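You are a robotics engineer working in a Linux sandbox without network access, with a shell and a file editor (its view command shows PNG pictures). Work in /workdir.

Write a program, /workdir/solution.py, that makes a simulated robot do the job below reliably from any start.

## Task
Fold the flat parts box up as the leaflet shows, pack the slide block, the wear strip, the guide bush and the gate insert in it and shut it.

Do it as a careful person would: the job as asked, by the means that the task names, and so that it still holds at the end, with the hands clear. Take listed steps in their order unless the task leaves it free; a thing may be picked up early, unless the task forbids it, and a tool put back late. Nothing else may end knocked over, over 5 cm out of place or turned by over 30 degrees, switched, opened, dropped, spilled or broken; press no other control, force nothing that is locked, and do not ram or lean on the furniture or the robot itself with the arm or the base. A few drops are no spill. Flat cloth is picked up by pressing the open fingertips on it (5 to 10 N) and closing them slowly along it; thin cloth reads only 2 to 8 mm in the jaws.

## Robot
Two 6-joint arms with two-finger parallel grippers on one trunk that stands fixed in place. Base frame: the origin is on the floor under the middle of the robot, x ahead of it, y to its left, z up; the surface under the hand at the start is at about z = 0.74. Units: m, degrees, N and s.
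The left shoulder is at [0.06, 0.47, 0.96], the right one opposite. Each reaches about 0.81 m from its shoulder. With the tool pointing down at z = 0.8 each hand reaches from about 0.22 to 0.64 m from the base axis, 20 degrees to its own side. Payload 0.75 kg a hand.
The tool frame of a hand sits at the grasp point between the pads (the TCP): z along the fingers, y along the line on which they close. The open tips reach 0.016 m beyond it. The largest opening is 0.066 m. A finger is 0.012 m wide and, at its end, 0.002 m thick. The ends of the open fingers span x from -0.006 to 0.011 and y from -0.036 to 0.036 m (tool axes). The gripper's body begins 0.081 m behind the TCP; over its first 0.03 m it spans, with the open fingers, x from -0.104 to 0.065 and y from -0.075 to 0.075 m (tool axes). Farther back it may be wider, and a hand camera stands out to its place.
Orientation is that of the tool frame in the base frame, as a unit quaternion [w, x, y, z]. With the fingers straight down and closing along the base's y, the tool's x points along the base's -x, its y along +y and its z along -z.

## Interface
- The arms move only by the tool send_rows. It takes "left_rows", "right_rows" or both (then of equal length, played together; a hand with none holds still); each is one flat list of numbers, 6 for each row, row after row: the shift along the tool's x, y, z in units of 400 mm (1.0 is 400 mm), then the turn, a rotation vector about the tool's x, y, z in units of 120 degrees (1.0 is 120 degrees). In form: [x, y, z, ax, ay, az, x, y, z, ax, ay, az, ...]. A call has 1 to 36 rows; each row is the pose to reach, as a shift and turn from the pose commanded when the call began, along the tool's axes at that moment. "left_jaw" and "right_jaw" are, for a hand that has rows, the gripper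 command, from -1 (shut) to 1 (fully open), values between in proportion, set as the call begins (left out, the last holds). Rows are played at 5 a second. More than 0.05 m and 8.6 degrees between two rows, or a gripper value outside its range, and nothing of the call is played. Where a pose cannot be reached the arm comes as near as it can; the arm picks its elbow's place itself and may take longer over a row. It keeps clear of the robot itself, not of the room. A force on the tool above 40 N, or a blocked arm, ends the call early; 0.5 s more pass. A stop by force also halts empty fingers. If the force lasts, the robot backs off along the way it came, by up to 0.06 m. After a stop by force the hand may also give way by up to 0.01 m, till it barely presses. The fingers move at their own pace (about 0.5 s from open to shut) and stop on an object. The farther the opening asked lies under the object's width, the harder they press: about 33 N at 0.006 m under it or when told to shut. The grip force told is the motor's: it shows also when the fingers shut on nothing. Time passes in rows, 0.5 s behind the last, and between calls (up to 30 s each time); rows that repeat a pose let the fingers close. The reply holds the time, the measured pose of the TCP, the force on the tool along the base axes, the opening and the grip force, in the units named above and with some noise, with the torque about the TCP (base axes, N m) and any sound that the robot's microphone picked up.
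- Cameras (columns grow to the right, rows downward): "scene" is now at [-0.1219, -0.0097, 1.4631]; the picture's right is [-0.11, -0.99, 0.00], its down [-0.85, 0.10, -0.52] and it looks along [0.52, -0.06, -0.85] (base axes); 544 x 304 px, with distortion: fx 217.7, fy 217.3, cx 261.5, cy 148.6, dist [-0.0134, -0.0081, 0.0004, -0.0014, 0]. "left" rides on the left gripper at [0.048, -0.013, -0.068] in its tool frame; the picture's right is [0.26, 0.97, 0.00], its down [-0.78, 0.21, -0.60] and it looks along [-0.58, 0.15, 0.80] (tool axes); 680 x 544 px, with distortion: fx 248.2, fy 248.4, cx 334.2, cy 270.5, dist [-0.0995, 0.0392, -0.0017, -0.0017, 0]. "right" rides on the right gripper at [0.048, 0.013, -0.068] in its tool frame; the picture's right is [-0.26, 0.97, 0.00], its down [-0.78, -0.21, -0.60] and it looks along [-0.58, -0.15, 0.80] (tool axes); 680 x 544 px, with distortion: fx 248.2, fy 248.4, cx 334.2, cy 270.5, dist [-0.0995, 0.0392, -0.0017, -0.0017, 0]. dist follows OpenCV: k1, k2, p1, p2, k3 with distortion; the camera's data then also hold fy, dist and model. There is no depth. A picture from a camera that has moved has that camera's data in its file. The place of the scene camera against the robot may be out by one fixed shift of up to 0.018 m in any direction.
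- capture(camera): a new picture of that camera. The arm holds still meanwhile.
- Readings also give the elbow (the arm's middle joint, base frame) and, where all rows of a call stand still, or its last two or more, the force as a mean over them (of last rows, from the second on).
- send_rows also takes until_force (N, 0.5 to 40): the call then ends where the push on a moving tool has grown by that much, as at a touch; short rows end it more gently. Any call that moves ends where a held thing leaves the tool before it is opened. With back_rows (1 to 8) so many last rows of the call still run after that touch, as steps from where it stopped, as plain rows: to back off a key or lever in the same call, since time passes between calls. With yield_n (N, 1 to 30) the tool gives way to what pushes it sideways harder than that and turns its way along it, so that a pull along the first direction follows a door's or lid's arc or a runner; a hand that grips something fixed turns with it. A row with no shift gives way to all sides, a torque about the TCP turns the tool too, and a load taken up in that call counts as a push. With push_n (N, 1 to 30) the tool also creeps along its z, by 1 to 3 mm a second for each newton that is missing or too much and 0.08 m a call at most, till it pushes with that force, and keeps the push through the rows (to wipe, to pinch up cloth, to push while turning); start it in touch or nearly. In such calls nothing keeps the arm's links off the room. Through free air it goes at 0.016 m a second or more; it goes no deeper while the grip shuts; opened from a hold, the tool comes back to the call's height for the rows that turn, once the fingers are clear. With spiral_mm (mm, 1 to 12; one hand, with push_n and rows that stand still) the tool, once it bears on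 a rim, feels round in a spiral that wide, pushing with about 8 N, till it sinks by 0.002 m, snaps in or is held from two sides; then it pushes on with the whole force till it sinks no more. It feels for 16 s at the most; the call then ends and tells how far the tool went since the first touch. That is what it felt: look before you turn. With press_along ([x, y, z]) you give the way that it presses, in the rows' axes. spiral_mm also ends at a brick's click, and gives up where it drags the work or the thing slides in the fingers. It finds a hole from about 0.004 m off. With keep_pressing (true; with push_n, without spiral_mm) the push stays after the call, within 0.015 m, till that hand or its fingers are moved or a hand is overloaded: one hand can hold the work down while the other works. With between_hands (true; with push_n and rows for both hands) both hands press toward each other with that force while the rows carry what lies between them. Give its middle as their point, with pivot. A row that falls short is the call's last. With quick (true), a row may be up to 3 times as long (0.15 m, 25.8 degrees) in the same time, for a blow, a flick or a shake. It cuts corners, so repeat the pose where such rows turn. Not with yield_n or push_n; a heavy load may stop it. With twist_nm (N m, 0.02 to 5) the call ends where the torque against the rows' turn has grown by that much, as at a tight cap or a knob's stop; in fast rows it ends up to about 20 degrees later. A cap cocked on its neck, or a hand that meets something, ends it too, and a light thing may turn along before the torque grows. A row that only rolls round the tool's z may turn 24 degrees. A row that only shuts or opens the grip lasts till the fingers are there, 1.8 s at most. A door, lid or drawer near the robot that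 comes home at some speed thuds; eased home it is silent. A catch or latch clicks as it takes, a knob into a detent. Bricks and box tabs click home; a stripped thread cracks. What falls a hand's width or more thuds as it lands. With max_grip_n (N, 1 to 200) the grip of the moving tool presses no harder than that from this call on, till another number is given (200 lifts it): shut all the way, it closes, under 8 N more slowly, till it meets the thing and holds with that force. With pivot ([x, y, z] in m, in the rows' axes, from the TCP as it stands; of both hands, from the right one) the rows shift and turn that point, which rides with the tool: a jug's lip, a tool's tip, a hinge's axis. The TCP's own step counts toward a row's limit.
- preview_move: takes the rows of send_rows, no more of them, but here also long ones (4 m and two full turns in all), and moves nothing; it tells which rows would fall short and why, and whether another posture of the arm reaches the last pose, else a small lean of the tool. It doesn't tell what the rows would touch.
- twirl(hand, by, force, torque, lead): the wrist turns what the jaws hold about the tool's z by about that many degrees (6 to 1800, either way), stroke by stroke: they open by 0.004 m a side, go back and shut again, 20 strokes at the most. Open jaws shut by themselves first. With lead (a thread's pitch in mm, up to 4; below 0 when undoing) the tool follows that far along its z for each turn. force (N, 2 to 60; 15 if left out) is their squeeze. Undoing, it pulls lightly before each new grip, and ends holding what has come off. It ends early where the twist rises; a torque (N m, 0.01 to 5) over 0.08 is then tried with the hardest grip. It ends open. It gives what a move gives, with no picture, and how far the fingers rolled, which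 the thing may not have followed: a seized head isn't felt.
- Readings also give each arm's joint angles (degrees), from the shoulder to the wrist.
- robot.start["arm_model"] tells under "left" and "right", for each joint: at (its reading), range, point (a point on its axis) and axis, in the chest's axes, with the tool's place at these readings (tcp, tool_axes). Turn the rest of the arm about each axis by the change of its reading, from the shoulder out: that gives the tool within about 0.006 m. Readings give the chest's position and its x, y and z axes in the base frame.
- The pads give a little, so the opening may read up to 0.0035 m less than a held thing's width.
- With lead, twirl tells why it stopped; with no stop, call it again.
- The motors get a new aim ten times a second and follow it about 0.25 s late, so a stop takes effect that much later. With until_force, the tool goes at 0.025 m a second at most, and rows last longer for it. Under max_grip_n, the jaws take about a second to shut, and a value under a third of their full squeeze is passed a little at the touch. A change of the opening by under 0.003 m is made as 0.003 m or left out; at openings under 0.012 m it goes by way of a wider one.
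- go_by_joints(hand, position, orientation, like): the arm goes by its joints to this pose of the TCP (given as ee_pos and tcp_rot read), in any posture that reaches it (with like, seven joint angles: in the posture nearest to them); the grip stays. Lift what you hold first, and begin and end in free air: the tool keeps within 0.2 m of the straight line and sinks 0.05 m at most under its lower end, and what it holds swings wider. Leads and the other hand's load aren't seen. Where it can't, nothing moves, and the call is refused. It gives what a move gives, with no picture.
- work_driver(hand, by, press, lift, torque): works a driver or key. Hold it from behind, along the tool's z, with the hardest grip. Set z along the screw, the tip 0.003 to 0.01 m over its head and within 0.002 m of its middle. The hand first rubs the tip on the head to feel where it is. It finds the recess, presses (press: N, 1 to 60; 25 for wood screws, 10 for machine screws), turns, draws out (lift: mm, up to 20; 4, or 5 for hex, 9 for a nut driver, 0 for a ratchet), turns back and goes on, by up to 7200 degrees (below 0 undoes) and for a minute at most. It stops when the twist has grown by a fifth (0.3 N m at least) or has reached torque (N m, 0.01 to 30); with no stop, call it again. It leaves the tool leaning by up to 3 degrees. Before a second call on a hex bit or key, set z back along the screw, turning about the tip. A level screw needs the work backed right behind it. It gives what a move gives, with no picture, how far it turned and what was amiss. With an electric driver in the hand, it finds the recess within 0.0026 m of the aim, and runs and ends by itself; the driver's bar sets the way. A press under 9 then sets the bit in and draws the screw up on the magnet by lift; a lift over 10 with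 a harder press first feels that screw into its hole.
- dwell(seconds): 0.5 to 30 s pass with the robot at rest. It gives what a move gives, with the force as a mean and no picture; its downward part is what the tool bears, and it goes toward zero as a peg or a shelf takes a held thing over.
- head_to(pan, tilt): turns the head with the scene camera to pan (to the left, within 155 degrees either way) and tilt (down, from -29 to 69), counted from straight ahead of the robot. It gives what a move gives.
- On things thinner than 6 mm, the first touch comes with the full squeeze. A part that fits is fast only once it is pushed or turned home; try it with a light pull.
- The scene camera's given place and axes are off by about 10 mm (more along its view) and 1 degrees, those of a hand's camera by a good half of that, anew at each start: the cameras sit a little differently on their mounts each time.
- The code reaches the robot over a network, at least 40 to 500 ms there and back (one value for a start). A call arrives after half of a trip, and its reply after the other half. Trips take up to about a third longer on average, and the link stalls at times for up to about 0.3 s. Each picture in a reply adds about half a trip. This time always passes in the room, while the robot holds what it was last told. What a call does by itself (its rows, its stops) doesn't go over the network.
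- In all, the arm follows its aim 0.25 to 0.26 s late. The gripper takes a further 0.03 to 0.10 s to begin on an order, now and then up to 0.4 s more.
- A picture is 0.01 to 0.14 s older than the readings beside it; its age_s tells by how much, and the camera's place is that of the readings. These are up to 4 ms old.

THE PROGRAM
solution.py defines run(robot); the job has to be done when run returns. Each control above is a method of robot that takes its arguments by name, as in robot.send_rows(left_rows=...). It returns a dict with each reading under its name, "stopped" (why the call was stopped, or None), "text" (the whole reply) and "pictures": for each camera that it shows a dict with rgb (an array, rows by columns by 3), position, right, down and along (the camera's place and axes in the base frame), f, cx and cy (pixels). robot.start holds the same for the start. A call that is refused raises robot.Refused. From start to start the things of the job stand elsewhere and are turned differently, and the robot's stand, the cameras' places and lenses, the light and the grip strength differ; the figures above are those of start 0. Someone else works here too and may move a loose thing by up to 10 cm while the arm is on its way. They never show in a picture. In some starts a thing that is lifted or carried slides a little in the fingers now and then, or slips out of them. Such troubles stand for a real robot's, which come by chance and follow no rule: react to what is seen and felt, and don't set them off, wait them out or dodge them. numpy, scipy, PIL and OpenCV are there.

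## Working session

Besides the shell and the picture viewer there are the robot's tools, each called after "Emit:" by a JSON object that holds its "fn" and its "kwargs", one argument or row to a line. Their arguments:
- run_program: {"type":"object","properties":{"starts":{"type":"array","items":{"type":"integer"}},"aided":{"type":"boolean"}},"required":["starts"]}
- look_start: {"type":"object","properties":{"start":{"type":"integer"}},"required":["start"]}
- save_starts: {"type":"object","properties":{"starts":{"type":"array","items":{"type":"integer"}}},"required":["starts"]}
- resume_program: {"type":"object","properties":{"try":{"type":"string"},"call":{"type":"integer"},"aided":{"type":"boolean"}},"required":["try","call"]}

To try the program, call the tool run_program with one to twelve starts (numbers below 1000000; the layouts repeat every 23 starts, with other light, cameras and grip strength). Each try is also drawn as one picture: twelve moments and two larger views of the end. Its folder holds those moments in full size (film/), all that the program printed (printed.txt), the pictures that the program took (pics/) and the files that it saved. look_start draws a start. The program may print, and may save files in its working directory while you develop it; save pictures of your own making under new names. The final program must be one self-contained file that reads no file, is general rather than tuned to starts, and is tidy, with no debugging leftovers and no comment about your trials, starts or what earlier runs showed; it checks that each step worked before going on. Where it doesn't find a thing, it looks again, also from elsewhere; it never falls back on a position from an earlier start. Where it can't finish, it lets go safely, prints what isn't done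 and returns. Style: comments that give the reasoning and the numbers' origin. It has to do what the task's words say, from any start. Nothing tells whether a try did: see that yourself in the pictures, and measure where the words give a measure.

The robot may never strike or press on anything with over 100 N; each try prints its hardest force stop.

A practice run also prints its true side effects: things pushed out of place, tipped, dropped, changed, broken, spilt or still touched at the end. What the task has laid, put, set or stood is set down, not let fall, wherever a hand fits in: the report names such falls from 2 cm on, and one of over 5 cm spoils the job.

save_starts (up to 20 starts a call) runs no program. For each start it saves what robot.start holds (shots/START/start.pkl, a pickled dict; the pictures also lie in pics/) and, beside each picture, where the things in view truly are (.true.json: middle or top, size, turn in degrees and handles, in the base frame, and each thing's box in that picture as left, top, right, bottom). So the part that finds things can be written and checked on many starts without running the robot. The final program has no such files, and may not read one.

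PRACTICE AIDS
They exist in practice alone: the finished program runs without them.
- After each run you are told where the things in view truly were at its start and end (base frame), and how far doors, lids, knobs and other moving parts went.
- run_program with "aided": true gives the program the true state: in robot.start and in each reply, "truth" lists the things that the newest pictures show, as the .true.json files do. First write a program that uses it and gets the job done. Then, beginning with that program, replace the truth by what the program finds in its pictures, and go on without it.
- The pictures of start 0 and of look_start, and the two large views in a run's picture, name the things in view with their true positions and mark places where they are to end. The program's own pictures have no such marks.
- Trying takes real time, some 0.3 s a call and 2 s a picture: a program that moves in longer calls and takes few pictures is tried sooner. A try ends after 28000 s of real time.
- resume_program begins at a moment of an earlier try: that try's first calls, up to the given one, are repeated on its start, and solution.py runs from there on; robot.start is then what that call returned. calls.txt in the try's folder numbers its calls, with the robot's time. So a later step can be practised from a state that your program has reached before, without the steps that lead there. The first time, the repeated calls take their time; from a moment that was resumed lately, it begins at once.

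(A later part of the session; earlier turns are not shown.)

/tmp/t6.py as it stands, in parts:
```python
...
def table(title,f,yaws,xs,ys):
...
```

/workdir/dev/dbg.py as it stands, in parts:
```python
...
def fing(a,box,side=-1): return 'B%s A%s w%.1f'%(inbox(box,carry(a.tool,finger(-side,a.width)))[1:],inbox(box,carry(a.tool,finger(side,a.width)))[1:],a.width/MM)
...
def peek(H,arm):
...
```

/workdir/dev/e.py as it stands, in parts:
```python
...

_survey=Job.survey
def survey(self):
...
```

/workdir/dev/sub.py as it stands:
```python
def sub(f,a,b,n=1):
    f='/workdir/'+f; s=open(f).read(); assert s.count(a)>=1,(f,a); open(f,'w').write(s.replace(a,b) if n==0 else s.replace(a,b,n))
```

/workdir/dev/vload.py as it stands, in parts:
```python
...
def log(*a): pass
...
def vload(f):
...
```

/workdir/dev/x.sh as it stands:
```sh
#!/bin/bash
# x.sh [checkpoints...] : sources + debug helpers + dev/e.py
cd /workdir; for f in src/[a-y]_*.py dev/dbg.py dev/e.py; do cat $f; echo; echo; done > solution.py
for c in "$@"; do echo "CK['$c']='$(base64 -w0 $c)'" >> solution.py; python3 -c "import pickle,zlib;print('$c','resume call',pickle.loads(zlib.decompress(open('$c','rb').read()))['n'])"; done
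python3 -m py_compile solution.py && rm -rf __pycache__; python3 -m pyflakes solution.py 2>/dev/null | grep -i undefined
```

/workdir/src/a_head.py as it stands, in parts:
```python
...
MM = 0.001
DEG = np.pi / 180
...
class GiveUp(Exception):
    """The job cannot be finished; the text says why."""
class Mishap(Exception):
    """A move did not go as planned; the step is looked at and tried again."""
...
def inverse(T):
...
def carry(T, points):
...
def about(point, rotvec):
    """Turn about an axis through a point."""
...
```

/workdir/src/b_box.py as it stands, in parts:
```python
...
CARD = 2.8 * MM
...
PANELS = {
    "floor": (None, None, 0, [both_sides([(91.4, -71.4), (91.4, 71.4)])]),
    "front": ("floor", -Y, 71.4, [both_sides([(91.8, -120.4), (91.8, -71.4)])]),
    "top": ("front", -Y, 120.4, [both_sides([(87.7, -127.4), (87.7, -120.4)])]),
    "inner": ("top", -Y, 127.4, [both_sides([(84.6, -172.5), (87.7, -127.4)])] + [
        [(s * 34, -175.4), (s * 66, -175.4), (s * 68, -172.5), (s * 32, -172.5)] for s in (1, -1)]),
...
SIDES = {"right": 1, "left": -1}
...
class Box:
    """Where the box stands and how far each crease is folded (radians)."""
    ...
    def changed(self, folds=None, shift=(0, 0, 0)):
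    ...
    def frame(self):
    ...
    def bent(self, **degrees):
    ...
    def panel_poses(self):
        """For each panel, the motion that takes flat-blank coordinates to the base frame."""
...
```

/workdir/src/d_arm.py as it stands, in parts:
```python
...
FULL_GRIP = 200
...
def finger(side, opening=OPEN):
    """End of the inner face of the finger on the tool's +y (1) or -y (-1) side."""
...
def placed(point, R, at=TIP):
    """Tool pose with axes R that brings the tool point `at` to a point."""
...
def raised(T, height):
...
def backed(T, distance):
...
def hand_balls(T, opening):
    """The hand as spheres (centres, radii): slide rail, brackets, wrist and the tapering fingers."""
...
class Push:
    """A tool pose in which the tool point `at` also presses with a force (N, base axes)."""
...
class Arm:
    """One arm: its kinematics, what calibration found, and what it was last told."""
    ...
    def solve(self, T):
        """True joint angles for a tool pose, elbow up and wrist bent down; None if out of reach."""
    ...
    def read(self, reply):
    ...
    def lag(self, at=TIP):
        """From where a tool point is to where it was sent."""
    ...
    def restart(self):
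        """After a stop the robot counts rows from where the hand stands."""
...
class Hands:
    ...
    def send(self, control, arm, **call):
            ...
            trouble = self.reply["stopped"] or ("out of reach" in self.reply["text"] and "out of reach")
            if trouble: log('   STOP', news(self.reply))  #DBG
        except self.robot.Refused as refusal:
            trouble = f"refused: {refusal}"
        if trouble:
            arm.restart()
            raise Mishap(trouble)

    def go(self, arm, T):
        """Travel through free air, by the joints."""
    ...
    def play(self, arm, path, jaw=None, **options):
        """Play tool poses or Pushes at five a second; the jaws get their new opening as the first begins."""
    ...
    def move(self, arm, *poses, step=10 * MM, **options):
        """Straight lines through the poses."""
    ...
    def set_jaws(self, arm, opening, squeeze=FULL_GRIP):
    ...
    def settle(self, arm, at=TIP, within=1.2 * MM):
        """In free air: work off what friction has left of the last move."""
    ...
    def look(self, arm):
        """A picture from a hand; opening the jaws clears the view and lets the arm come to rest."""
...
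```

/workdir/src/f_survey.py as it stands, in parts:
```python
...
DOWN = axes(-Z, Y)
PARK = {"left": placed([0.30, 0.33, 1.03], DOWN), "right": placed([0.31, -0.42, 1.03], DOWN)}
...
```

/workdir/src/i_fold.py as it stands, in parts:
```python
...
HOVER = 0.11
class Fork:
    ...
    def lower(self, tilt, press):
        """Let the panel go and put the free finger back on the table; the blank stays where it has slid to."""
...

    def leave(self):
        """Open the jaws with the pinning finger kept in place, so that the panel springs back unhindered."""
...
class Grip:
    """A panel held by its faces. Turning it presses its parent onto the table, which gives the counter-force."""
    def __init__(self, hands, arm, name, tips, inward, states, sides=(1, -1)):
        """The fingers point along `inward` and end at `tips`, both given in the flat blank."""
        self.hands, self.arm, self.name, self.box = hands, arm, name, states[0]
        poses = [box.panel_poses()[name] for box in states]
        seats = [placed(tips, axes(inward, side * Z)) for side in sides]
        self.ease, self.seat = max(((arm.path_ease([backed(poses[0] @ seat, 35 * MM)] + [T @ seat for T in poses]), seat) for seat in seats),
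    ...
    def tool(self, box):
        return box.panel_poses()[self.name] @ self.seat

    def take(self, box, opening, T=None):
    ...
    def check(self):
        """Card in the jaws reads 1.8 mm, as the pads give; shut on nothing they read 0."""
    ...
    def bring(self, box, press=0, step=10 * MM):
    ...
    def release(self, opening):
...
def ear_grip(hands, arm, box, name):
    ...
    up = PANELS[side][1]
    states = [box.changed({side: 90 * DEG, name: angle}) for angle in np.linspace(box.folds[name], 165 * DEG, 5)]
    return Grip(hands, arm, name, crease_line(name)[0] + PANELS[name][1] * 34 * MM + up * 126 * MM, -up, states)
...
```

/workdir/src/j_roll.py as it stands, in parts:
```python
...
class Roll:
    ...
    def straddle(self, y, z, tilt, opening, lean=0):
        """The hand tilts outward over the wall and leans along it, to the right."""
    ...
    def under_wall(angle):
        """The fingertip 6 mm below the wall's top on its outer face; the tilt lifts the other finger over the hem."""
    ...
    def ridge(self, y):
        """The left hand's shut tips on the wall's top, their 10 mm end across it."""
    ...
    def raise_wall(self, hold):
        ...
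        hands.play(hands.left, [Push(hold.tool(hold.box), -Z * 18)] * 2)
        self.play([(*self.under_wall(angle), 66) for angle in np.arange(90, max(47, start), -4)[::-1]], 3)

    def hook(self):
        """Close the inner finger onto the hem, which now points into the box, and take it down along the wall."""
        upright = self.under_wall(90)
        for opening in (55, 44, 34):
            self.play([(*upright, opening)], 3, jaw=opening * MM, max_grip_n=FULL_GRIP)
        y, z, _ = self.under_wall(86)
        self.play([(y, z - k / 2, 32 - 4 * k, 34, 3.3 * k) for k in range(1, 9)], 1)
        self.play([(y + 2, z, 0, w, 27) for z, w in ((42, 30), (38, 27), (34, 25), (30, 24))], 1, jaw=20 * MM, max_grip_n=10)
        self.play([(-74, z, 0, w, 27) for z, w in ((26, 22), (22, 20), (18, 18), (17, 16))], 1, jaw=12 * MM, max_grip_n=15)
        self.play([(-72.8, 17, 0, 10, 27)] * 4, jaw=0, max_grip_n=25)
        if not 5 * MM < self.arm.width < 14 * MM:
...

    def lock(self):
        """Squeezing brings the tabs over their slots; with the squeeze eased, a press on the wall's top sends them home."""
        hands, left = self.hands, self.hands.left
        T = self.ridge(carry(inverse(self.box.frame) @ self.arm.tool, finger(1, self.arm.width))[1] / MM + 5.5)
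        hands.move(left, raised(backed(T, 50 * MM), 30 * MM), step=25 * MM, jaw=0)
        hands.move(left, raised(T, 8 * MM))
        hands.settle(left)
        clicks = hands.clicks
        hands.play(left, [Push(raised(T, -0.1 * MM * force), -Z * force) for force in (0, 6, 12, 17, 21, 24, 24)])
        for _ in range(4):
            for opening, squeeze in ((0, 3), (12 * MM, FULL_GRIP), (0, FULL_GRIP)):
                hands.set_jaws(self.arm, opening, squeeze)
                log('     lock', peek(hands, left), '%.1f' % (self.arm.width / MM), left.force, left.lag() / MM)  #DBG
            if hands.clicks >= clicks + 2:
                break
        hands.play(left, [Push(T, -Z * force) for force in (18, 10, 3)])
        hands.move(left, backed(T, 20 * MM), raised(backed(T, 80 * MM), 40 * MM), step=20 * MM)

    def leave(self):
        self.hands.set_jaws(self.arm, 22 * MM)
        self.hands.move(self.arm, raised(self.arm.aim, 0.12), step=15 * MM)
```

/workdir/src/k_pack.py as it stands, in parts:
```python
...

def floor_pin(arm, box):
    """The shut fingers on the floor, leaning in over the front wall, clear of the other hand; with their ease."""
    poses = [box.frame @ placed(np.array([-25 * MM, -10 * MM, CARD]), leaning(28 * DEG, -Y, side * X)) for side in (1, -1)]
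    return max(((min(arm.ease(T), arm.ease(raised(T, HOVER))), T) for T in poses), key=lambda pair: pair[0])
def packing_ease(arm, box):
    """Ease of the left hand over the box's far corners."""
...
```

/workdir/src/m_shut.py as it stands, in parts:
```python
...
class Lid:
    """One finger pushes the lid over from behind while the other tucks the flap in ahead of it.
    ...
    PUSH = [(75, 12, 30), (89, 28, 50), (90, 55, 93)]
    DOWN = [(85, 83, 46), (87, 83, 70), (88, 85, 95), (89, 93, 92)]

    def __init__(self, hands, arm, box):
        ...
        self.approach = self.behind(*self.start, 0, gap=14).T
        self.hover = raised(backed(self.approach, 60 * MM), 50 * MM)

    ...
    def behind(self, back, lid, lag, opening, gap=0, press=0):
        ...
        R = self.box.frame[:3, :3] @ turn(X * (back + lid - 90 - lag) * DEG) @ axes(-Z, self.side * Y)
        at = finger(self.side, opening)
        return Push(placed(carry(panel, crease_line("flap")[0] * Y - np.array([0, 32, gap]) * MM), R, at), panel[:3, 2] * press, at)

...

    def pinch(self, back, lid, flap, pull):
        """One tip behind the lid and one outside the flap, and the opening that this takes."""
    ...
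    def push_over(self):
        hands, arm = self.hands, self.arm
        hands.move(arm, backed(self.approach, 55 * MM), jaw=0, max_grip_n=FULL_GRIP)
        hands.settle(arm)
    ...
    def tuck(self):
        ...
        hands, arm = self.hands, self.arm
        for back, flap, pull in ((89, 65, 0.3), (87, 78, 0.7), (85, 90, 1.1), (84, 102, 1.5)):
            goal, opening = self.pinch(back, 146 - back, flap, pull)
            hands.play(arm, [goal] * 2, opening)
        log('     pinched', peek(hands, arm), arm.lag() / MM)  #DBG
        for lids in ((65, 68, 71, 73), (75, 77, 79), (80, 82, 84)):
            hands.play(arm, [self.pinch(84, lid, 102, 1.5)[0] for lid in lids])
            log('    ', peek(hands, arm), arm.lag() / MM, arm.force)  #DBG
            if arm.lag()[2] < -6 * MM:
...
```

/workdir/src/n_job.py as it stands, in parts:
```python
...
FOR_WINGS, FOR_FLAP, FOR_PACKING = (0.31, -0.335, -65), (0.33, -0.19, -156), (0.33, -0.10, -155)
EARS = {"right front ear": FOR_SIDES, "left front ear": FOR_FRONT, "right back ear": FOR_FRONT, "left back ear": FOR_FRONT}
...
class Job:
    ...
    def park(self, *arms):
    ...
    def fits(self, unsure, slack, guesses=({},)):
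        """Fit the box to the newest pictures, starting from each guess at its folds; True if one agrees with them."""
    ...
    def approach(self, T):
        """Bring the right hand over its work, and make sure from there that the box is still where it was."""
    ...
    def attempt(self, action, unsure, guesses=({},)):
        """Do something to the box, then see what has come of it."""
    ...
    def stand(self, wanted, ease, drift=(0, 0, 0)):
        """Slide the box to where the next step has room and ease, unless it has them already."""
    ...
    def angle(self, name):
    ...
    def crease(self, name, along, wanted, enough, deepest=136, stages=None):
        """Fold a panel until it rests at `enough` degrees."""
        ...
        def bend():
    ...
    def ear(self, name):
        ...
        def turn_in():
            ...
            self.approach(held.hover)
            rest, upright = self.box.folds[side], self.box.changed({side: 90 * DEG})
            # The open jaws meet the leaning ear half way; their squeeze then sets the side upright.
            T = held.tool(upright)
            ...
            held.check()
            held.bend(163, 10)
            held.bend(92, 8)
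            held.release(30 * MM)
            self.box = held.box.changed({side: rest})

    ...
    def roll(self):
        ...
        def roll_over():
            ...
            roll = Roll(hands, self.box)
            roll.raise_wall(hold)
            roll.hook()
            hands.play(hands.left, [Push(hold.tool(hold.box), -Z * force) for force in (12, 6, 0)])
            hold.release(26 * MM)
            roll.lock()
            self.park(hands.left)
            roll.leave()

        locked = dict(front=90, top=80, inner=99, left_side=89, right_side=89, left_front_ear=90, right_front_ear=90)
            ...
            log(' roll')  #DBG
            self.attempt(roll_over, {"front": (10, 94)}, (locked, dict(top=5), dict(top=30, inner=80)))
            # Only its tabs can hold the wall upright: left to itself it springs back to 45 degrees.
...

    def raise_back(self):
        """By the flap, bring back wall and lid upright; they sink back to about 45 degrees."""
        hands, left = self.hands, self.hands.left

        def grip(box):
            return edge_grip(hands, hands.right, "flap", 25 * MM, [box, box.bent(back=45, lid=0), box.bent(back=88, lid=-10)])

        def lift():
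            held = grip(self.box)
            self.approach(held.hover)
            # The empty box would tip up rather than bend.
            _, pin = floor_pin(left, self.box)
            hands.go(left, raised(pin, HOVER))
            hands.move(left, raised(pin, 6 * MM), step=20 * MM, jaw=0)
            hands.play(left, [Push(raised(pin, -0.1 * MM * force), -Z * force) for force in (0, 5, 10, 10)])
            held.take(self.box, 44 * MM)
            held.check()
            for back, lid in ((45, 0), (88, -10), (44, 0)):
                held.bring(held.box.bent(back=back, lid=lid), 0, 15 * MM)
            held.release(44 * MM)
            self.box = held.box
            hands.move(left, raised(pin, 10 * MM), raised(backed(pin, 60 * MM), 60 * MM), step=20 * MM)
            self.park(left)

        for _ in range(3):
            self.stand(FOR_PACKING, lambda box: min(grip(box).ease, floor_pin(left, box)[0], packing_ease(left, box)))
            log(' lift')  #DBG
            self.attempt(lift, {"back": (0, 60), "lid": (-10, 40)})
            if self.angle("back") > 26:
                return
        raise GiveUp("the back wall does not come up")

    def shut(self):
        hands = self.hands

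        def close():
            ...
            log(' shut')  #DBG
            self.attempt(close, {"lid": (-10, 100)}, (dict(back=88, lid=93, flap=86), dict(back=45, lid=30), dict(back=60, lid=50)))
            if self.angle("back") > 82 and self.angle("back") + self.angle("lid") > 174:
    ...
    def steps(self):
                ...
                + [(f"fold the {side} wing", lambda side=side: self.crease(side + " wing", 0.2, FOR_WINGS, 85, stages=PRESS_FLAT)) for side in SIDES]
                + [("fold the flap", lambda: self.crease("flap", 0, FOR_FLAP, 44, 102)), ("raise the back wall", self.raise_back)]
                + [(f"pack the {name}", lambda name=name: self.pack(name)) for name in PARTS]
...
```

```bash
cd /workdir; python3 dev/show.py 72:10,5,13 3 6
```

```text
== 072_start10
STEP 3 turn the right front ear in call 230 t=320 real 404
 ear right front ear
 grip 2.0 [0.5 1.1 1.6] seen 248 fit 0.02 doubt 1.3 err -39 178 141 BW-8 RFE+119 WRONG | [452.2 -567.8 y162.0] RS=82 BW=9 FW=2 RFE=-22
 seen 251 fit 0.05 doubt 1 err -38 217 139 BW-8 RFE+113 WRONG | [452 -567 y162]
 search 0.34
 seen 262 fit 0.33 doubt 1 err 5 -0 2 BW-8 RFE+27 WRONG | [452 -567 y162] LID=3
 search 0.32
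 seen 273 fit 0.40 doubt 1 err 1 1 1 BW-8 RS+18 RFE+27 LS+23 WRONG | [452 -567 y162]
GAVE UP turn the right front ear in the box cannot be made out
END FAILED t=403 real 621 [450 -566 759 y162 t7] RS=82 LS=79 BW=9 FW=2 RBE=-8 RFE=-22 LFE=-8
== 072_start13
STEP 3 turn the right front ear in call 262 t=446 real 523
 ear right front ear
 grip 2.1 [1. 0.4 1.4] seen 278 fit 0.12 doubt 0.9 err -75 73 57 RFE+56 WRONG | [431.7 -398.6 y-129.0] RFE=37
 seen 281 fit 0.05 doubt 8 err -84 52 50 RFE-13 WRONG | [431 -398 y-129]
 search 0.64
 seen 292 fit 0.84 doubt 0 err 1 -1 1 | [431 -398 y-129]
 slide to [335 -300 y-66] RS
 route room -21 of -21
 seen 295 fit 0.84 err 1 -0 1 | [431 -398 y-129]
 route room -20 of -20
 grip 2.1 [-0.4 -0. 0.4] seen 310 fit 0.92 err 0 -1 1 | [336.7 -298.6 y-67.0]
 ear right front ear
 grip 2.1 [0.3 0.5 0.9] seen 326 fit 0.85 doubt 0.3 err -1 -1 0 | [349.7 -304.6 y-73.0] LS=83 RFE=82
STEP 4 turn the left front ear in call 326 t=571 real 700
 slide to [370 -270 y-150] R
 seen 329 fit 0.88 err -1 -1 0 | [349 -304 y-73]
 grip 2.1 [0.7 2.2 1.7] seen 343 fit 0.90 err 1 -0 0 | [367.7 -272.6 y-150.0]
 ear left front ear
 grip 2.1 [-0.4 0.3 0. ] seen 362 fit 0.04 doubt 7.4 err -152 -125 -105 LFE+29 WRONG | [532.7 -169.6 y-36.0] LFE=-6
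 seen 365 fit 0.05 doubt 7 err -136 -116 -101 LFE+25 WRONG | [532 -169 y-36]
 search 0.48
 seen 376 fit 0.84 doubt 0 err -1 1 -0 | [532 -169 y-36]
 slide to [370 -270 y-150] R
 route room -11 of -11
 seen 379 fit 0.85 err -0 1 -0 | [532 -169 y-36]
 route room -10 of -10
 grip 2.1 [-0. 0.8 1.5] seen 392 fit 0.90 err 1 -1 -0 | [370.7 -269.6 y-149.0]
 ear left front ear
 grip 2.1 [0.1 -0. -0.5] seen 411 fit 0.04 doubt 8.0 err -97 -11 -39 LFE-27 WRONG | [459.7 -265.6 y-102.0] LFE=46
 seen 414 fit 0.04 doubt 1 err -44 -29 -33 WRONG | [459 -265 y-102]
 search 0.57
 seen 425 fit 0.85 doubt 0 err 0 -1 -0 | [459 -265 y-102]
 slide to [370 -270 y-150] R
 route room -10 of -10
 seen 428 fit 0.78 err 0 -0 -0 | [459 -265 y-102]
 route room -10 of -10
 grip 2.1 [-1. -1.3 -1.8] seen 444 fit 0.88 err 1 -0 1 | [372.7 -266.6 y-150.0]
 ear left front ear
 grip 2.1 [1.1 -0.5 -0.3] seen 461 fit 0.82 doubt 0.4 err 0 0 0 | [380.7 -269.6 y-145.0] LFE=82
STEP 5 turn the right back ear in call 461 t=814 real 967
 ear right back ear
 grip 2.1 [0.1 -0.1 0.8] STOP 2, the hardest at 41 N / stopped in row 28 (right hand): the arm was blocked; 
 MISHAP stopped in row 28 (right hand): the arm was blocked; 
 seen 476 fit 0.05 doubt 8 err 140 4 -56 RBE+8 WRONG | [265 -289 y-79] RBE=-8 RFE=80
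 seen 479 fit 0.09 doubt 1 err 133 28 -68 RBE+66 WRONG | [265 -289 y-79]
 search 0.45
 seen 490 fit 0.94 doubt 0 err -0 -1 1 | [266 -289 y-79]
 slide to [370 -270 y-150] R
 route room -39 of -39
 seen 493 fit 0.94 err -1 -2 1 | [266 -289 y-79]
 route room -39 of -39
 grip 2.1 [0.9 -0.3 1.5] seen 507 fit 0.92 err -1 -1 1 | [367.7 -270.6 y-150.0]
 ear right back ear
 grip 2.1 [0.9 1. 1.5] seen 523 fit 0.03 doubt 1.8 err 127 18 -46 RBE-38 WRONG | [262.7 -278.6 y-97.0] RBE=41 RFE=82
 seen 526 fit 0.05 doubt 2 err 126 2 -38 RBE-40 WRONG | [262 -278 y-97]
 search 0.49
 seen 537 fit 0.94 doubt 0 err 1 -1 -0 | [262 -278 y-97]
 slide to [370 -270 y-150] R
 route room -38 of -38
 seen 540 fit 0.95 err 1 -1 -0 | [262 -278 y-97]
 route room -38 of -38
 grip 2.4 [-0.7 1. -0. ] seen 552 fit 0.90 err 0 -0 -0 | [367.7 -267.6 y-150.0]
 ear right back ear
 grip 2.1 [0.7 1. 1.4] seen 568 fit 0.90 doubt 0.6 err 1 -1 0 | [352.7 -267.6 y-146.0] RBE=83
STEP 6 turn the left back ear in call 568 t=1008 real 1250
 ear left back ear
 grip 2.1 [0.1 -0.2 0.5] seen 585 fit 0.02 doubt 2.0 err -185 -53 137 LBE+111 WRONG | [547.7 -193.6 y81.0] LBE=-17
 seen 588 fit 0.05 doubt 1 err -216 -51 120 LBE+117 WRONG | [547 -193 y81]
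 search 0.54
 seen 599 fit 0.93 doubt 0 err -1 -0 1 | [547 -193 y81] RFE=80
 slide to [370 -270 y-150] R
 seen 602 fit 0.92 err -1 -0 1 RS+3 | [547 -193 y81]
 grip 2.1 [-0.6 -1. 0.6] seen 615 fit 0.90 err 1 -1 1 | [369.7 -269.6 y-151.0]
 ear left back ear
 grip 2.1 [0.4 0.2 0.9] seen 632 fit 0.03 doubt 2.2 err -189 -48 135 LBE+103 WRONG | [564.7 -201.6 y81.0] LS=81
 seen 635 fit 0.06 doubt 2 err -174 -26 127 LBE+14 WRONG | [564 -201 y81]
 search 0.55
 seen 646 fit 0.93 doubt 0 err -2 0 0 | [564 -201 y81]
 slide to [370 -270 y-150] R
 seen 649 fit 0.92 err -2 0 0 RS+3 | [564 -201 y81]
 grip 2.1 [0.2 -0.8 -1.1] seen 665 fit 0.93 err 1 -1 0 | [369.7 -267.6 y-151.0]
 ear left back ear
 grip 2.1 [1.9 0. 2.1] seen 682 fit 0.02 doubt 2.7 err -66 -95 40 LBE-29 WRONG | [414.7 -189.6 y161.0] LS=83 FW=2 RBE=81 LBE=46
 seen 685 fit 0.03 doubt 2 err -55 -119 37 LBE-21 WRONG | [414 -189 y161]
 search 0.54
 seen 696 fit 0.83 doubt 0 err -1 -0 0 | [414 -189 y161] WT=2 IW=2
 slide to [370 -270 y-150] R
 route room -35 of -35
 seen 699 fit 0.87 err -0 -0 0 | [414 -189 y161]
 route room -36 of -36
 grip 2.1 [2.1 1. 2.3] seen 712 fit 0.87 err 1 0 0 | [367.7 -269.6 y-151.0]
 ear left back ear
 grip 2.1 [0.2 -0.1 0.5] seen 731 fit 0.86 doubt 0.5 err 0 -1 0 | [370.7 -254.6 y-158.0] LBE=82
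== 072_start5
STEP 3 turn the right front ear in call 249 t=378 real 446
 ear right front ear
 grip 1.9 [1. -0.5 1.3] seen 265 fit 0.04 doubt 0.9 err -24 220 142 RFE+118 WRONG | [417.2 -526.0 y157.0] RFE=-23
 seen 268 fit 0.04 doubt 2 err -36 230 152 RFE+20 WRONG | [417 -526 y157]
 search 0.47
 seen 279 fit 0.85 doubt 0 err -3 -1 -0 | [417 -526 y157]
 slide to [335 -300 y-66] RS
 seen 282 fit 0.87 err -2 -1 -0 | [417 -526 y157]
 grip 2.1 [2. -0.1 1.1] seen 296 fit 0.93 err -1 -1 -0 RFE-5 | [338.2 -301.0 y-66.0]
 ear right front ear
 seen 299 fit 0.88 err -1 -1 -0 RFE-4 | [338 -301 y-66]
 grip 1.9 [0.1 1. 0.8] seen 312 fit 0.10 doubt 0.9 err 4 211 131 RFE+113 RBE-13 WRONG | [360.2 -517.0 y154.0] RS=84 LS=83 RBE=2 RFE=-20
 seen 315 fit 0.08 doubt 1 err 11 202 125 RFE+109 RBE-13 WRONG | [360 -517 y154]
 search 0.38
 seen 326 fit 0.78 doubt 0 err -1 -1 -0 RBE-12 WRONG | [360 -517 y154]
 CHEAT fit 0.94
 slide to [335 -300 y-66] RS
 seen 329 fit 0.96 err -1 -1 -0 | [360 -517 y154]
 grip 1.9 [3. -1.5 1.3] seen 343 fit 0.95 err -0 0 0 RFE-5 | [337.2 -303.0 y-67.0]
 ear right front ear
 grip 1.9 [2.2 -0.4 1.5] seen 363 fit 0.06 doubt 4.4 err -9 203 126 RFE+41 WRONG | [370.2 -513.0 y160.0] RFE=-16
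 seen 366 fit 0.05 doubt 1 err 3 196 118 RFE+112 WRONG | [370 -513 y160]
 search 0.39
 seen 377 fit 0.94 doubt 0 err -2 -0 0 | [370 -513 y160]
 slide to [335 -300 y-66] RS
 seen 380 fit 0.96 err -2 -0 0 | [370 -513 y160]
 grip 1.9 [-0.7 -0.5 0.3] seen 392 fit 0.92 err -1 -0 0 RFE-18 WRONG | [338.2 -298.0 y-66.0] LS=86 RFE=3
 CHEAT fit 0.94
 ear right front ear
 grip 1.9 [-0.5 1.2 1.5] seen 408 fit 0.98 doubt 0.3 err -1 -0 -0 | [348.2 -304.0 y-72.0] LS=83 RFE=81 LFE=-6
STEP 4 turn the left front ear in call 408 t=668 real 936
 slide to [370 -270 y-150] R
 seen 411 fit 0.98 err -1 -0 -0 | [348 -304 y-72]
 grip 1.9 [-0.7 0.7 0.5] seen 423 fit 0.91 err -1 0 -1 | [368.2 -272.0 y-149.0]
 ear left front ear
 grip 1.9 [0.6 -0.3 2.8] seen 440 fit 0.91 doubt 0.4 err -1 -0 0 | [378.2 -276.0 y-144.0] LFE=81
STEP 5 turn the right back ear in call 440 t=720 real 990
 ear right back ear
 grip 1.9 [0.4 0.4 1.2] seen 457 fit 0.93 doubt 0.6 err 0 -1 -0 | [356.2 -274.0 y-135.0] RBE=80
STEP 6 turn the left back ear in call 457 t=749 real 1020
 ear left back ear
 grip 1.9 [-2. -0.7 -0. ] seen 476 fit 0.04 doubt 8.0 err -148 -94 117 LBE+27 WRONG | [519.2 -154.0 y101.0] LBE=-12
 seen 479 fit 0.05 doubt 1 err -138 -78 124 LBE+79 WRONG | [519 -154 y101]
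 search 0.53
 seen 490 fit 0.94 doubt 0 err -0 0 -0 | [519 -154 y101]
 slide to [370 -270 y-150] R
 seen 493 fit 0.95 err -0 -1 -0 | [519 -154 y101]
 grip 1.9 [-1.5 -0.9 -1.7] seen 505 fit 0.93 err 0 -1 -0 | [374.2 -268.0 y-151.0]
 ear left back ear
 grip 1.9 [0.1 0.5 1.2] seen 522 fit 0.07 doubt 1.9 err -195 -41 140 LBE+97 WRONG | [577.2 -214.0 y76.0] RBE=78 LBE=-16
 seen 525 fit 0.05 doubt 1 err -162 -17 128 LBE+85 WRONG | [577 -214 y76]
 search 0.55
 seen 536 fit 0.95 doubt 0 err -1 -1 -0 | [577 -214 y76]
 slide to [370 -270 y-150] R
 route room -5 of -5
 seen 539 fit 0.95 err -1 -2 -0 | [577 -214 y76]
 route room -5 of -5
 grip 1.9 [0. 0.4 1.2] seen 554 fit 0.91 err -1 -1 -1 | [371.2 -268.0 y-150.0]
 ear left back ear
 grip 1.9 [-0.4 0.7 0.3] seen 573 fit 0.13 doubt 1.8 err -34 -17 10 LBE-68 WRONG | [382.2 -232.0 y-170.0] LBE=72
 seen 576 fit 0.25 doubt 1 err -14 -4 3 LBE-64 WRONG | [382 -232 y-170]
 search 0.63
 seen 587 fit 0.96 doubt 0 err -1 -0 -0 | [382 -232 y-170]
 slide to [370 -270 y-150] R
 route room -2 of -2
 seen 590 fit 0.91 err -0 0 -1 | [382 -232 y-170]
 route room -3 of -3
 grip 1.9 [1.6 0.3 0. ] seen 603 fit 0.94 err -0 -0 -0 | [371.2 -268.0 y-151.0]
 ear left back ear
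 grip 1.9 [-0.5 0.6 1.6] seen 619 fit 0.95 doubt 0.5 err -1 -1 -0 | [375.2 -255.0 y-159.0] LBE=82
```

```bash
cd /workdir
python3 - <<'EOF'
exec(open('/workdir/dev/sub.py').read())
# --- stops that name the other hand
sub('src/d_arm.py',"""        if trouble:
            arm.restart()
            raise Mishap(trouble)
""","""        if trouble:
            for each in self.arms:
                if each is arm or f"{each.name} hand" in self.reply["text"]:
                    each.restart()
            raise Mishap(trouble)
""")
# --- ears
sub('src/i_fold.py',"""        self.hands, self.arm, self.name, self.box = hands, arm, name, states[0]
        poses""","""        self.hands, self.arm, self.name, self.box = hands, arm, name, states[0]
        self.slant = np.eye(4)   # how the hand departs from the box's true shape, to put a load on it
        poses""")
sub('src/i_fold.py',"""        return box.panel_poses()[self.name] @ self.seat
""","""        return self.slant @ box.panel_poses()[self.name] @ self.seat
""")
sub('src/i_fold.py',"""box.changed({side: 90 * DEG, name: angle})""","""box.changed({side: 86 * DEG, name: angle})""")
sub('src/n_job.py',"""self.box.changed({side: 90 * DEG})
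""","""self.box.changed({side: 86 * DEG})
""")
sub('src/n_job.py',"""            held.bend(163, 10)
            held.bend(92, 8)
            held.release(30 * MM)
""","""            # The box would spin with the ear, unless the side's far end is levered onto the table.
            outward = PANELS[name][1]
            corner = carry(upright.frame, (91.4 * PANELS[side][1] + 68 * outward) * MM)
            held.slant = about(corner, upright.frame[:3, :3] @ np.cross(outward, Z) * 5 * DEG)
            held.bend(45, 0)  #DBG
            log(peek(self.hands, held.arm), held.arm.lag() / MM)  #DBG
            held.bend(110, 0)  #DBG
            log('    ', peek(self.hands, held.arm), held.arm.lag() / MM)  #DBG
            held.bend(163, 0)
            log('    ', peek(self.hands, held.arm), held.arm.lag() / MM)  #DBG
            held.bend(90, 0)
            held.slant = np.eye(4)
            held.release(30 * MM)
""")
# --- roll
sub('src/j_roll.py',"""        self.play([(*self.under_wall(angle), 66) for angle in np.arange(90, max(47, start), -4)[::-1]], 3)
""","""        self.play([(*self.under_wall(angle), 66) for angle in np.arange(84, max(47, start), -4)[::-1]], 3)
""")
sub('src/j_roll.py',"""        upright = self.under_wall(90)
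        for opening in (55, 44, 34):
            self.play([(*upright, opening)], 3, jaw=opening * MM, max_grip_n=FULL_GRIP)
        y, z, _ = self.under_wall(86)
        self.play([(y, z - k / 2, 32 - 4 * k, 34, 3.3 * k) for k in range(1, 9)], 1)
        self.play([(y + 2, z, 0, w, 27) for z, w in ((42, 30), (38, 27), (34, 25), (30, 24))], 1, jaw=20 * MM, max_grip_n=10)
        self.play([(-74, z, 0, w, 27) for z, w in ((26, 22), (22, 20), (18, 18), (17, 16))], 1, jaw=12 * MM, max_grip_n=15)
""","""        # A top that an earlier try has creased brings the hem that much further in; the wall then stays lower.
        ahead = max(self.box.folds["top"] / DEG - 6, 0)
        y0, z0, _ = self.under_wall(84 - 0.3 * ahead)
        for opening in (55, 44, 34):
            self.play([(y0, z0, 32, opening)], 2, jaw=opening * MM, max_grip_n=FULL_GRIP)
        # The inner wall must meet the ears while it lies level. Then it presses them down and so sets the
        # sides upright; if it meets them at over 17 degrees, friction locks them.
        y, z, _ = self.under_wall(77 - 0.2 * ahead)
        self.play([(y0 + (y - y0) * min(k / 3, 1), z - k / 2, 32 - 4 * k, 34, 3.3 * k) for k in range(1, 9)], 1)
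        self.play([(y + 1, z, 0, w, 27) for z, w in ((42, 30), (38, 27), (34, 25), (30, 24))], 1, jaw=20 * MM, max_grip_n=10)
        self.play([(-77, z, 0, w, 27) for z, w in ((26, 22), (22, 20), (18, 18), (17, 16))], 1, jaw=12 * MM, max_grip_n=15)
""")
old=open('src/j_roll.py').read()
a=old.index("    def lock(self):"); b=old.index("    def leave(self):")
new='''    def lock(self):
        """The squeeze has brought the tabs over their slots; a press of some 17 N on the wall's top sends them home.

        The inner finger's friction would hold the inner wall up, so that hand slides down the wall meanwhile."""
        hands, left = self.hands, self.hands.left
        y = carry(inverse(self.box.frame) @ self.arm.tool, finger(1, self.arm.width))[1] / MM
        T, clicks = self.ridge(y + 5.5), hands.clicks
        hands.move(left, raised(backed(T, 50 * MM), 30 * MM), step=25 * MM, jaw=0)
        for _ in range(3):
            try:
                hands.move(left, raised(T, 8 * MM))
                hands.settle(left)
                hands.play(left, [Push(raised(T, -0.1 * MM * force), -Z * force) for force in (0, 6, 12, 16, 19, 21, 21)])
                log('     pressed', peek(hands, left), '%.1f' % (self.arm.width / MM), left.force, left.lag() / MM)  #DBG
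                for squeeze in (4, 7, 7):
                    hands.set_jaws(self.arm, 0, squeeze)
                    log('     eased', peek(hands, left), '%.1f' % (self.arm.width / MM), left.force, left.lag() / MM)  #DBG
                    hands.play(self.arm, [Push(self.straddle(y, z, 0, 9, 27), -Z * 10) for z in (19, 17, 15, 13, 11)])
                    log('     slid', peek(hands, left), fing(self.arm, self.box), left.force, self.arm.force)  #DBG
                    hands.play(self.arm, [self.straddle(y, z, 0, 9, 27) for z in (12, 12, 17, 22, 26)], 12 * MM, max_grip_n=FULL_GRIP)
                    log('     opened', peek(hands, left), fing(self.arm, self.box), left.force)  #DBG
                    if hands.clicks >= clicks + 2:
                        break
                hands.play(left, [Push(T, -Z * force) for force in (16, 10, 3)])
            except Mishap as why:
                print("pressing again:", why)
            if hands.clicks >= clicks + 2:
                break
            hands.set_jaws(self.arm, 0, 25)
        hands.move(left, backed(T, 20 * MM), raised(backed(T, 80 * MM), 40 * MM), step=20 * MM)

'''
open('src/j_roll.py','w').write(old[:a]+new+old[b:])
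sub('src/n_job.py',"""            roll.raise_wall(hold)
            roll.hook()
""","""            roll.raise_wall(hold)
            # The wall's spring has shoved the box by some millimetres, and each counts for a degree of the wall.
            self.box = self.box.bent(front=80, left_side=92, left_front_ear=88, right_front_ear=88)
            self.views = [hands.look(hands.right)]
            self.fits({}, 12 * MM)
            roll.box = self.box
            roll.hook()
""")
sub('src/n_job.py',"""(locked, dict(top=5), dict(top=30, inner=80)))""","""(locked, dict(top=5), dict(top=35, inner=74)))""")
# --- back wall
old=open('src/n_job.py').read()
a=old.index("    def raise_back(self):"); b=old.index("    def shut(self):")
new='''    def raise_back(self):
        """By the right wing, bring back wall and lid upright; they sink back to about 45 degrees."""
        hands, left = self.hands, self.hands.left

        def grip(box):
            states = [box] + [box.bent(back=back, lid=0) for back in (45, 89)]
            return Grip(hands, hands.right, "right wing", np.array([107, 174, 0]) * MM + Z * CARD / 2, -X - Y, states)

        def lift():
            held = grip(self.box)
            self.approach(held.hover)
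            # The empty box would slide rather than bend.
            _, pin = floor_pin(left, self.box)
            hands.go(left, raised(pin, HOVER))
            hands.move(left, raised(pin, 6 * MM), step=20 * MM, jaw=0)
            hands.play(left, [Push(raised(pin, -0.1 * MM * force), -Z * force) for force in (0, 5, 10, 10)])
            held.take(self.box, 30 * MM)
            held.check()
            for back in (45, 89, 46):
                held.bring(held.box.bent(back=back, lid=0))
                log('    ', peek(hands, hands.right), hands.right.lag() / MM, 'gap %.0f' % (hand_gap(hands) / MM))  #DBG
            held.release(30 * MM)
            self.box = held.box
            hands.move(left, raised(pin, 10 * MM), raised(backed(pin, 60 * MM), 60 * MM), step=20 * MM)
            self.park(left)

        for _ in range(3):
            self.stand(FOR_PACKING, lambda box: min(grip(box).ease, floor_pin(left, box)[0], packing_ease(left, box)))
            log(' lift')  #DBG
            self.attempt(lift, {"back": (0, 60), "lid": (-10, 40)})
            if self.angle("back") > 34:
                return
        raise GiveUp("the back wall does not come up")

'''
open('src/n_job.py','w').write(old[:a]+new+old[b:])
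sub('src/k_pack.py',"np.array([-25 * MM, -10 * MM, CARD])","np.array([-52 * MM, -10 * MM, CARD])")
sub('src/n_job.py','self.crease("flap", 0, FOR_FLAP, 44, 102)','self.crease("flap", 0, FOR_FLAP, 50, 113)')
# --- shut
sub('src/n_job.py',"""self.attempt(close, {"lid": (-10, 100)}, (dict(back=88, lid=93, flap=86), dict(back=45, lid=30), dict(back=60, lid=50)))""",
 """self.attempt(close, {"back": (14, 92), "lid": (-10, 100)}, (dict(back=88, lid=93, flap=86), dict(back=47, lid=41), {}))""")
sub('src/m_shut.py',"self.hover = raised(backed(self.approach, 60 * MM), 50 * MM)","self.hover = raised(backed(self.approach, 55 * MM), 0.12)")
sub('src/m_shut.py',"hands.move(arm, backed(self.approach, 55 * MM), jaw=0, max_grip_n=FULL_GRIP)","hands.move(arm, backed(self.approach, 55 * MM), step=20 * MM, jaw=0, max_grip_n=FULL_GRIP)")
sub('src/m_shut.py',"""        for back, flap, pull in ((89, 65, 0.3), (87, 78, 0.7), (85, 90, 1.1), (84, 102, 1.5)):
            goal, opening = self.pinch(back, 146 - back, flap, pull)
            hands.play(arm, [goal] * 2, opening)
        log('     pinched', peek(hands, arm), arm.lag() / MM)  #DBG
        for lids in ((65, 68, 71, 73), (75, 77, 79), (80, 82, 84)):
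            hands.play(arm, [self.pinch(84, lid, 102, 1.5)[0] for lid in lids])
""","""        for lid, flap in ((57, 72), (59, 85), (61, 98), (63, 110)):
            goal, opening = self.pinch(89, lid, flap)
            hands.play(arm, [goal] * 2, opening)
            log('     pinch', peek(hands, arm), arm.lag() / MM, '%.1f' % (arm.width / MM))  #DBG
        for lids in ((65, 67, 69), (71, 73, 75), (76, 77, 78)):
            hands.play(arm, [self.pinch(89, lid, 110)[0] for lid in lids])
""")
sub('src/m_shut.py',"def pinch(self, back, lid, flap, pull):","def pinch(self, back, lid, flap):")
sub('src/m_shut.py',"""        at = finger(self.side, opening)
        return Push(placed(on_lid, R, at), self.box.frame[:3, 1] * pull, at), opening""","""        return placed(on_lid, R, finger(self.side, opening)), opening""")
sub('src/m_shut.py',"DOWN = [(85, 83, 46), (87, 83, 70), (88, 85, 95), (89, 93, 92)]","DOWN = [(89, 78, 44), (89, 80, 70), (89, 84, 95), (89, 93, 92)]")
EOF
cat >> dev/dbg.py <<'EOF'
def hand_gap(H):
    (a,ra),(b,rb)=[hand_balls(x.tool,x.width) for x in H.arms]
    return (np.linalg.norm(a[:,None]-b,axis=2)-ra[:,None]-rb).min()
EOF
python3 - <<'EOF'
exec(open('/workdir/dev/vload.py').read())
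class H: pass
H.left,H.right=Arm('left'),Arm('right')
for a in (H.left,H.right): a.aim_joints=a.solve(PARK[a.name])
box=Box(0.33,-0.10,-155*DEG).bent(right_wing=90,left_wing=90,flap=58,right_side=89,left_side=89)
for pl in [(0.33,-0.10,-155),(0.30,-0.115,-155),(0.315,-0.145,-155),(0.36,-0.10,-155),(0.33,-0.10,-140),(0.33,-0.1,-170)]:
    b=Box(pl[0],pl[1],pl[2]*DEG,box.folds)
    states=[b]+[b.bent(back=k,lid=0) for k in (45,89)]
    g=Grip(H,H.right,"right wing",np.array([107,174,0])*MM+Z*CARD/2,-X-Y,states)
    e,pin=floor_pin(H.left,b)
    (p,ra),(q,rb)=hand_balls(pin,0),hand_balls(g.tool(states[-1]),0)
    print(pl,'ease %.0f pin %.0f gap %.0f'%(g.ease/DEG,e/DEG,(np.linalg.norm(p[:,None]-q,axis=2)-ra[:,None]-rb).min()/MM),'lid ease %.0f'%(Lid(H,H.right,b.bent(back=45)).ease/DEG), 'pack %.0f'%(packing_ease(H.left,b)/DEG))
# slant sign
b=Box(0,0,0)
for name in EARS:
    side=PANELS[name][0]; out=PANELS[name][1]
    corner=(91.4*PANELS[side][1]+68*out)*MM
    S=about(corner,np.cross(out,Z)*5*DEG); print(name,carry(S,corner-136*MM*out)[2]/MM)
EOF
```

```text
(0.33, -0.1, -155) ease 5 pin 18 gap 45 lid ease 21 pack 15
(0.3, -0.115, -155) ease -10 pin 18 gap 45 lid ease 19 pack 9
(0.315, -0.145, -155) ease -3 pin 11 gap 45 lid ease 26 pack 6
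(0.36, -0.1, -155) ease 20 pin 15 gap 45 lid ease 18 pack 12
(0.33, -0.1, -140) ease 7 pin 20 gap 45 lid ease 21 pack 12
(0.33, -0.1, -170) ease 8 pin 15 gap 51 lid ease 15 pack 13
right front ear -11.853181013681512
left front ear -11.853181013681512
right back ear -11.853181013681512
left back ear -11.853181013681512
```

```bash
cd /workdir; python3 - <<'EOF'
exec(open('/workdir/dev/sub.py').read())
sub('src/k_pack.py','def floor_pin(arm, box):','def floor_pin(arm, box, x):')
sub('src/k_pack.py',"np.array([-52 * MM, -10 * MM, CARD])","np.array([x, -10 * MM, CARD])")
sub('src/n_job.py','''        """By the right wing, bring''','''        """By a wing, bring''')
sub('src/n_job.py','''        def grip(box):
            states = [box] + [box.bent(back=back, lid=0) for back in (45, 89)]
            return Grip(hands, hands.right, "right wing", np.array([107, 174, 0]) * MM + Z * CARD / 2, -X - Y, states)

        def lift():
            held = grip(self.box)
            self.approach(held.hover)
            # The empty box would slide rather than bend.
            _, pin = floor_pin(left, self.box)
''','''        def holds(box):
            """The grip on a wing and, as the empty box would slide rather than bend, a pin on the floor's other half."""
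            states = [box] + [box.bent(back=back, lid=0) for back in (45, 89)]
            choice = [(Grip(hands, hands.right, side + " wing", np.array([107 * s, 174, 0]) * MM + Z * CARD / 2, -s * X - Y, states),
                       *floor_pin(left, box, -52 * MM * s)) for side, s in SIDES.items()]
            return max(((min(grip.ease, ease), grip, pin) for grip, ease, pin in choice), key=lambda each: each[0])

        def lift():
            self.approach(holds(self.box)[1].hover)
            _, held, pin = holds(self.box)
''')
sub('src/n_job.py',"min(grip(box).ease, floor_pin(left, box)[0], packing_ease(left, box))","min(holds(box)[0], packing_ease(left, box))")
EOF
python3 - <<'EOF'
exec(open('/workdir/dev/vload.py').read())
class H: pass
H.left,H.right=Arm('left'),Arm('right')
for a in (H.left,H.right): a.aim_joints=a.solve(PARK[a.name])
box=Box(0.33,-0.10,-155*DEG).bent(right_wing=90,left_wing=90,flap=58,right_side=89,left_side=89)
for pl in [(0.33,-0.10,-155),(0.30,-0.115,-155),(0.315,-0.145,-155),(0.36,-0.10,-155),(0.33,-0.10,-140),(0.33,-0.1,-170)]:
  b=Box(pl[0],pl[1],pl[2]*DEG,box.folds)
  for side,s in SIDES.items():
    states=[b]+[b.bent(back=k,lid=0) for k in (45,89)]
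    g=Grip(H,H.right,side+" wing",np.array([107*s,174,0])*MM+Z*CARD/2,-s*X-Y,states)
    e,pin=floor_pin(H.left,b,-52*MM*s)
    (p,ra),(q,rb)=hand_balls(pin,0),hand_balls(g.tool(states[-1]),0)
    print(pl,side,'ease %.0f pin %.0f gap %.0f'%(g.ease/DEG,e/DEG,(np.linalg.norm(p[:,None]-q,axis=2)-ra[:,None]-rb).min()/MM))
EOF
cat > /tmp/ed.py <<'EOF'
s=open('/workdir/dev/e.py').read()
s=s[:s.index('_survey=Job.survey')]
open('/workdir/dev/e.py','w').write(s)
EOF
python3 /tmp/ed.py; echo "LAST=9" >> dev/e.py; dev/x.sh runs/072_start{3,12,17,16}/step08.ck
```

```text
(0.33, -0.1, -155) right ease 5 pin 18 gap 45
(0.33, -0.1, -155) left ease 11 pin 11 gap 45
(0.3, -0.115, -155) right ease -10 pin 18 gap 45
(0.3, -0.115, -155) left ease 19 pin -4 gap 45
(0.315, -0.145, -155) right ease -3 pin 11 gap 45
(0.315, -0.145, -155) left ease 23 pin 4 gap 45
(0.36, -0.1, -155) right ease 20 pin 15 gap 45
(0.36, -0.1, -155) left ease 4 pin 16 gap 45
(0.33, -0.1, -140) right ease 7 pin 20 gap 45
(0.33, -0.1, -140) left ease 5 pin 6 gap 42
(0.33, -0.1, -170) right ease 8 pin 15 gap 51
(0.33, -0.1, -170) left ease 9 pin 20 gap 45
runs/072_start3/step08.ck resume call 469
runs/072_start12/step08.ck resume call 582
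runs/072_start17/step08.ck resume call 384
runs/072_start16/step08.ck resume call 454
```

Emit:
{"fn": "resume_program", "kwargs": {
  "try": "072_start17",
  "call": 384,
  "aided": true
}}

```text
start 17: the program ran to its end; ended at 664 s after 38 calls; force stops 0; side effects: none; picture: runs/073_start17/film.png
truly, at the start (base frame, m): flat parts box middle [0.513, -0.172, 0.741], turned 169.0 degrees; slide block middle [0.559, 0.169, 0.761], turned -170.0 degrees; flat parts box inside top [0.512, -0.174, 0.743], turned 169.0 degrees; wear strip middle [0.453, 0.237, 0.76], turned -170.0 degrees; guide bush middle [0.469, 0.152, 0.761], turned -170.0 degrees; gate insert middle [0.543, 0.254, 0.76], turned -170.0 degrees; flat parts box right side middle [0.399, -0.15, 0.741], turned to 0.0 degrees (shut 90.0, open 0.0); flat parts box right front ear middle [0.417, -0.055, 0.741], turned to -0.0 degrees (shut 90.0, open 0.0); flat parts box right back ear middle [0.381, -0.244, 0.741], turned to 0.0 degrees (shut 90.0, open 0.0); flat parts box front wall middle [0.531, -0.078, 0.741], turned to -0.0 degrees (shut 90.0, open 0.0); flat parts box wall top middle [0.536, -0.05, 0.741], turned to -0.0 degrees (shut 90.0, open 0.0); flat parts box inner wall middle [0.541, -0.024, 0.741], turned to -0.0 degrees (shut 90.0, open 0.0); grey kit board middle [0.505, 0.211, 0.746], turned -170.0 degrees; flat parts box back wall middle [0.494, -0.267, 0.741], turned to -0.0 degrees (shut 90.0, open 0.0); flat parts box right lid wing middle [0.373, -0.339, 0.741], turned to 0.0 degrees (shut 90.0, open 0.0); flat parts box lid middle [0.477, -0.356, 0.741], turned to 0.0 degrees (shut 90.0, open 0.0)
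truly, at the end (base frame, m): flat parts box middle [0.39, -0.343, 0.742], turned -69.0 degrees; slide block middle [0.559, 0.169, 0.761], turned -170.0 degrees; flat parts box inside top [0.392, -0.342, 0.743], turned -69.0 degrees; wear strip middle [0.453, 0.237, 0.76], turned -170.0 degrees; guide bush middle [0.469, 0.152, 0.761], turned -170.0 degrees; gate insert middle [0.543, 0.254, 0.76], turned -170.0 degrees; flat parts box front wall middle [0.3, -0.378, 0.742], turned to 0.0 degrees (shut 90.0, open 0.0); flat parts box wall top middle [0.274, -0.388, 0.742], turned to -0.0 degrees (shut 90.0, open 0.0); flat parts box inner wall middle [0.249, -0.398, 0.742], turned to -0.0 degrees (shut 90.0, open 0.0); flat parts box right front ear middle [0.341, -0.486, 0.742], turned to 0.3 degrees (shut 90.0, open 0.0); flat parts box left front ear middle [0.263, -0.284, 0.765], turned to -8.1 degrees (shut 90.0, open 0.0); flat parts box right side middle [0.432, -0.451, 0.742], turned to 0.6 degrees (shut 90.0, open 0.0); flat parts box left side middle [0.355, -0.253, 0.766], turned to 77.6 degrees (shut 90.0, open 0.0); flat parts box back wall middle [0.48, -0.308, 0.742], turned to 0.0 degrees (shut 90.0, open 0.0); flat parts box right back ear middle [0.521, -0.416, 0.742], turned to 0.3 degrees (shut 90.0, open 0.0); flat parts box left back ear middle [0.443, -0.215, 0.765], turned to -6.7 degrees (shut 90.0, open 0.0)
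truly, parts that move: flat parts box right side turns from 90 (shut) to 0 (open) degrees: 0 at the start, -0.2 to 13.3 on the way, 0.6 at the end; flat parts box right front ear turns from 90 (shut) to 0 (open) degrees: -0 at the start, -0 to 0.3 on the way, 0.3 at the end; flat parts box right back ear turns from 90 (shut) to 0 (open) degrees: 0 at the start, 0 to 0.3 on the way, 0.3 at the end; flat parts box front wall turns from 90 (shut) to 0 (open) degrees: -0 at the start, -0 to 0.3 on the way, 0 at the end; flat parts box wall top turns from 90 (shut) to 0 (open) degrees: -0 at the start, -0 to -0 on the way, -0 at the end; flat parts box inner wall turns from 90 (shut) to 0 (open) degrees: -0 at the start, -0 to -0 on the way, -0 at the end; flat parts box back wall turns from 90 (shut) to 0 (open) degrees: -0 at the start, -0.1 to 0.1 on the way, 0 at the end; flat parts box right lid wing turns from 90 (shut) to 0 (open) degrees: 0 at the start, 0 to 0.3 on the way, 0.2 at the end
Stopped: the box cannot be made out. Not done: roll the front wall and lock its tabs.
```

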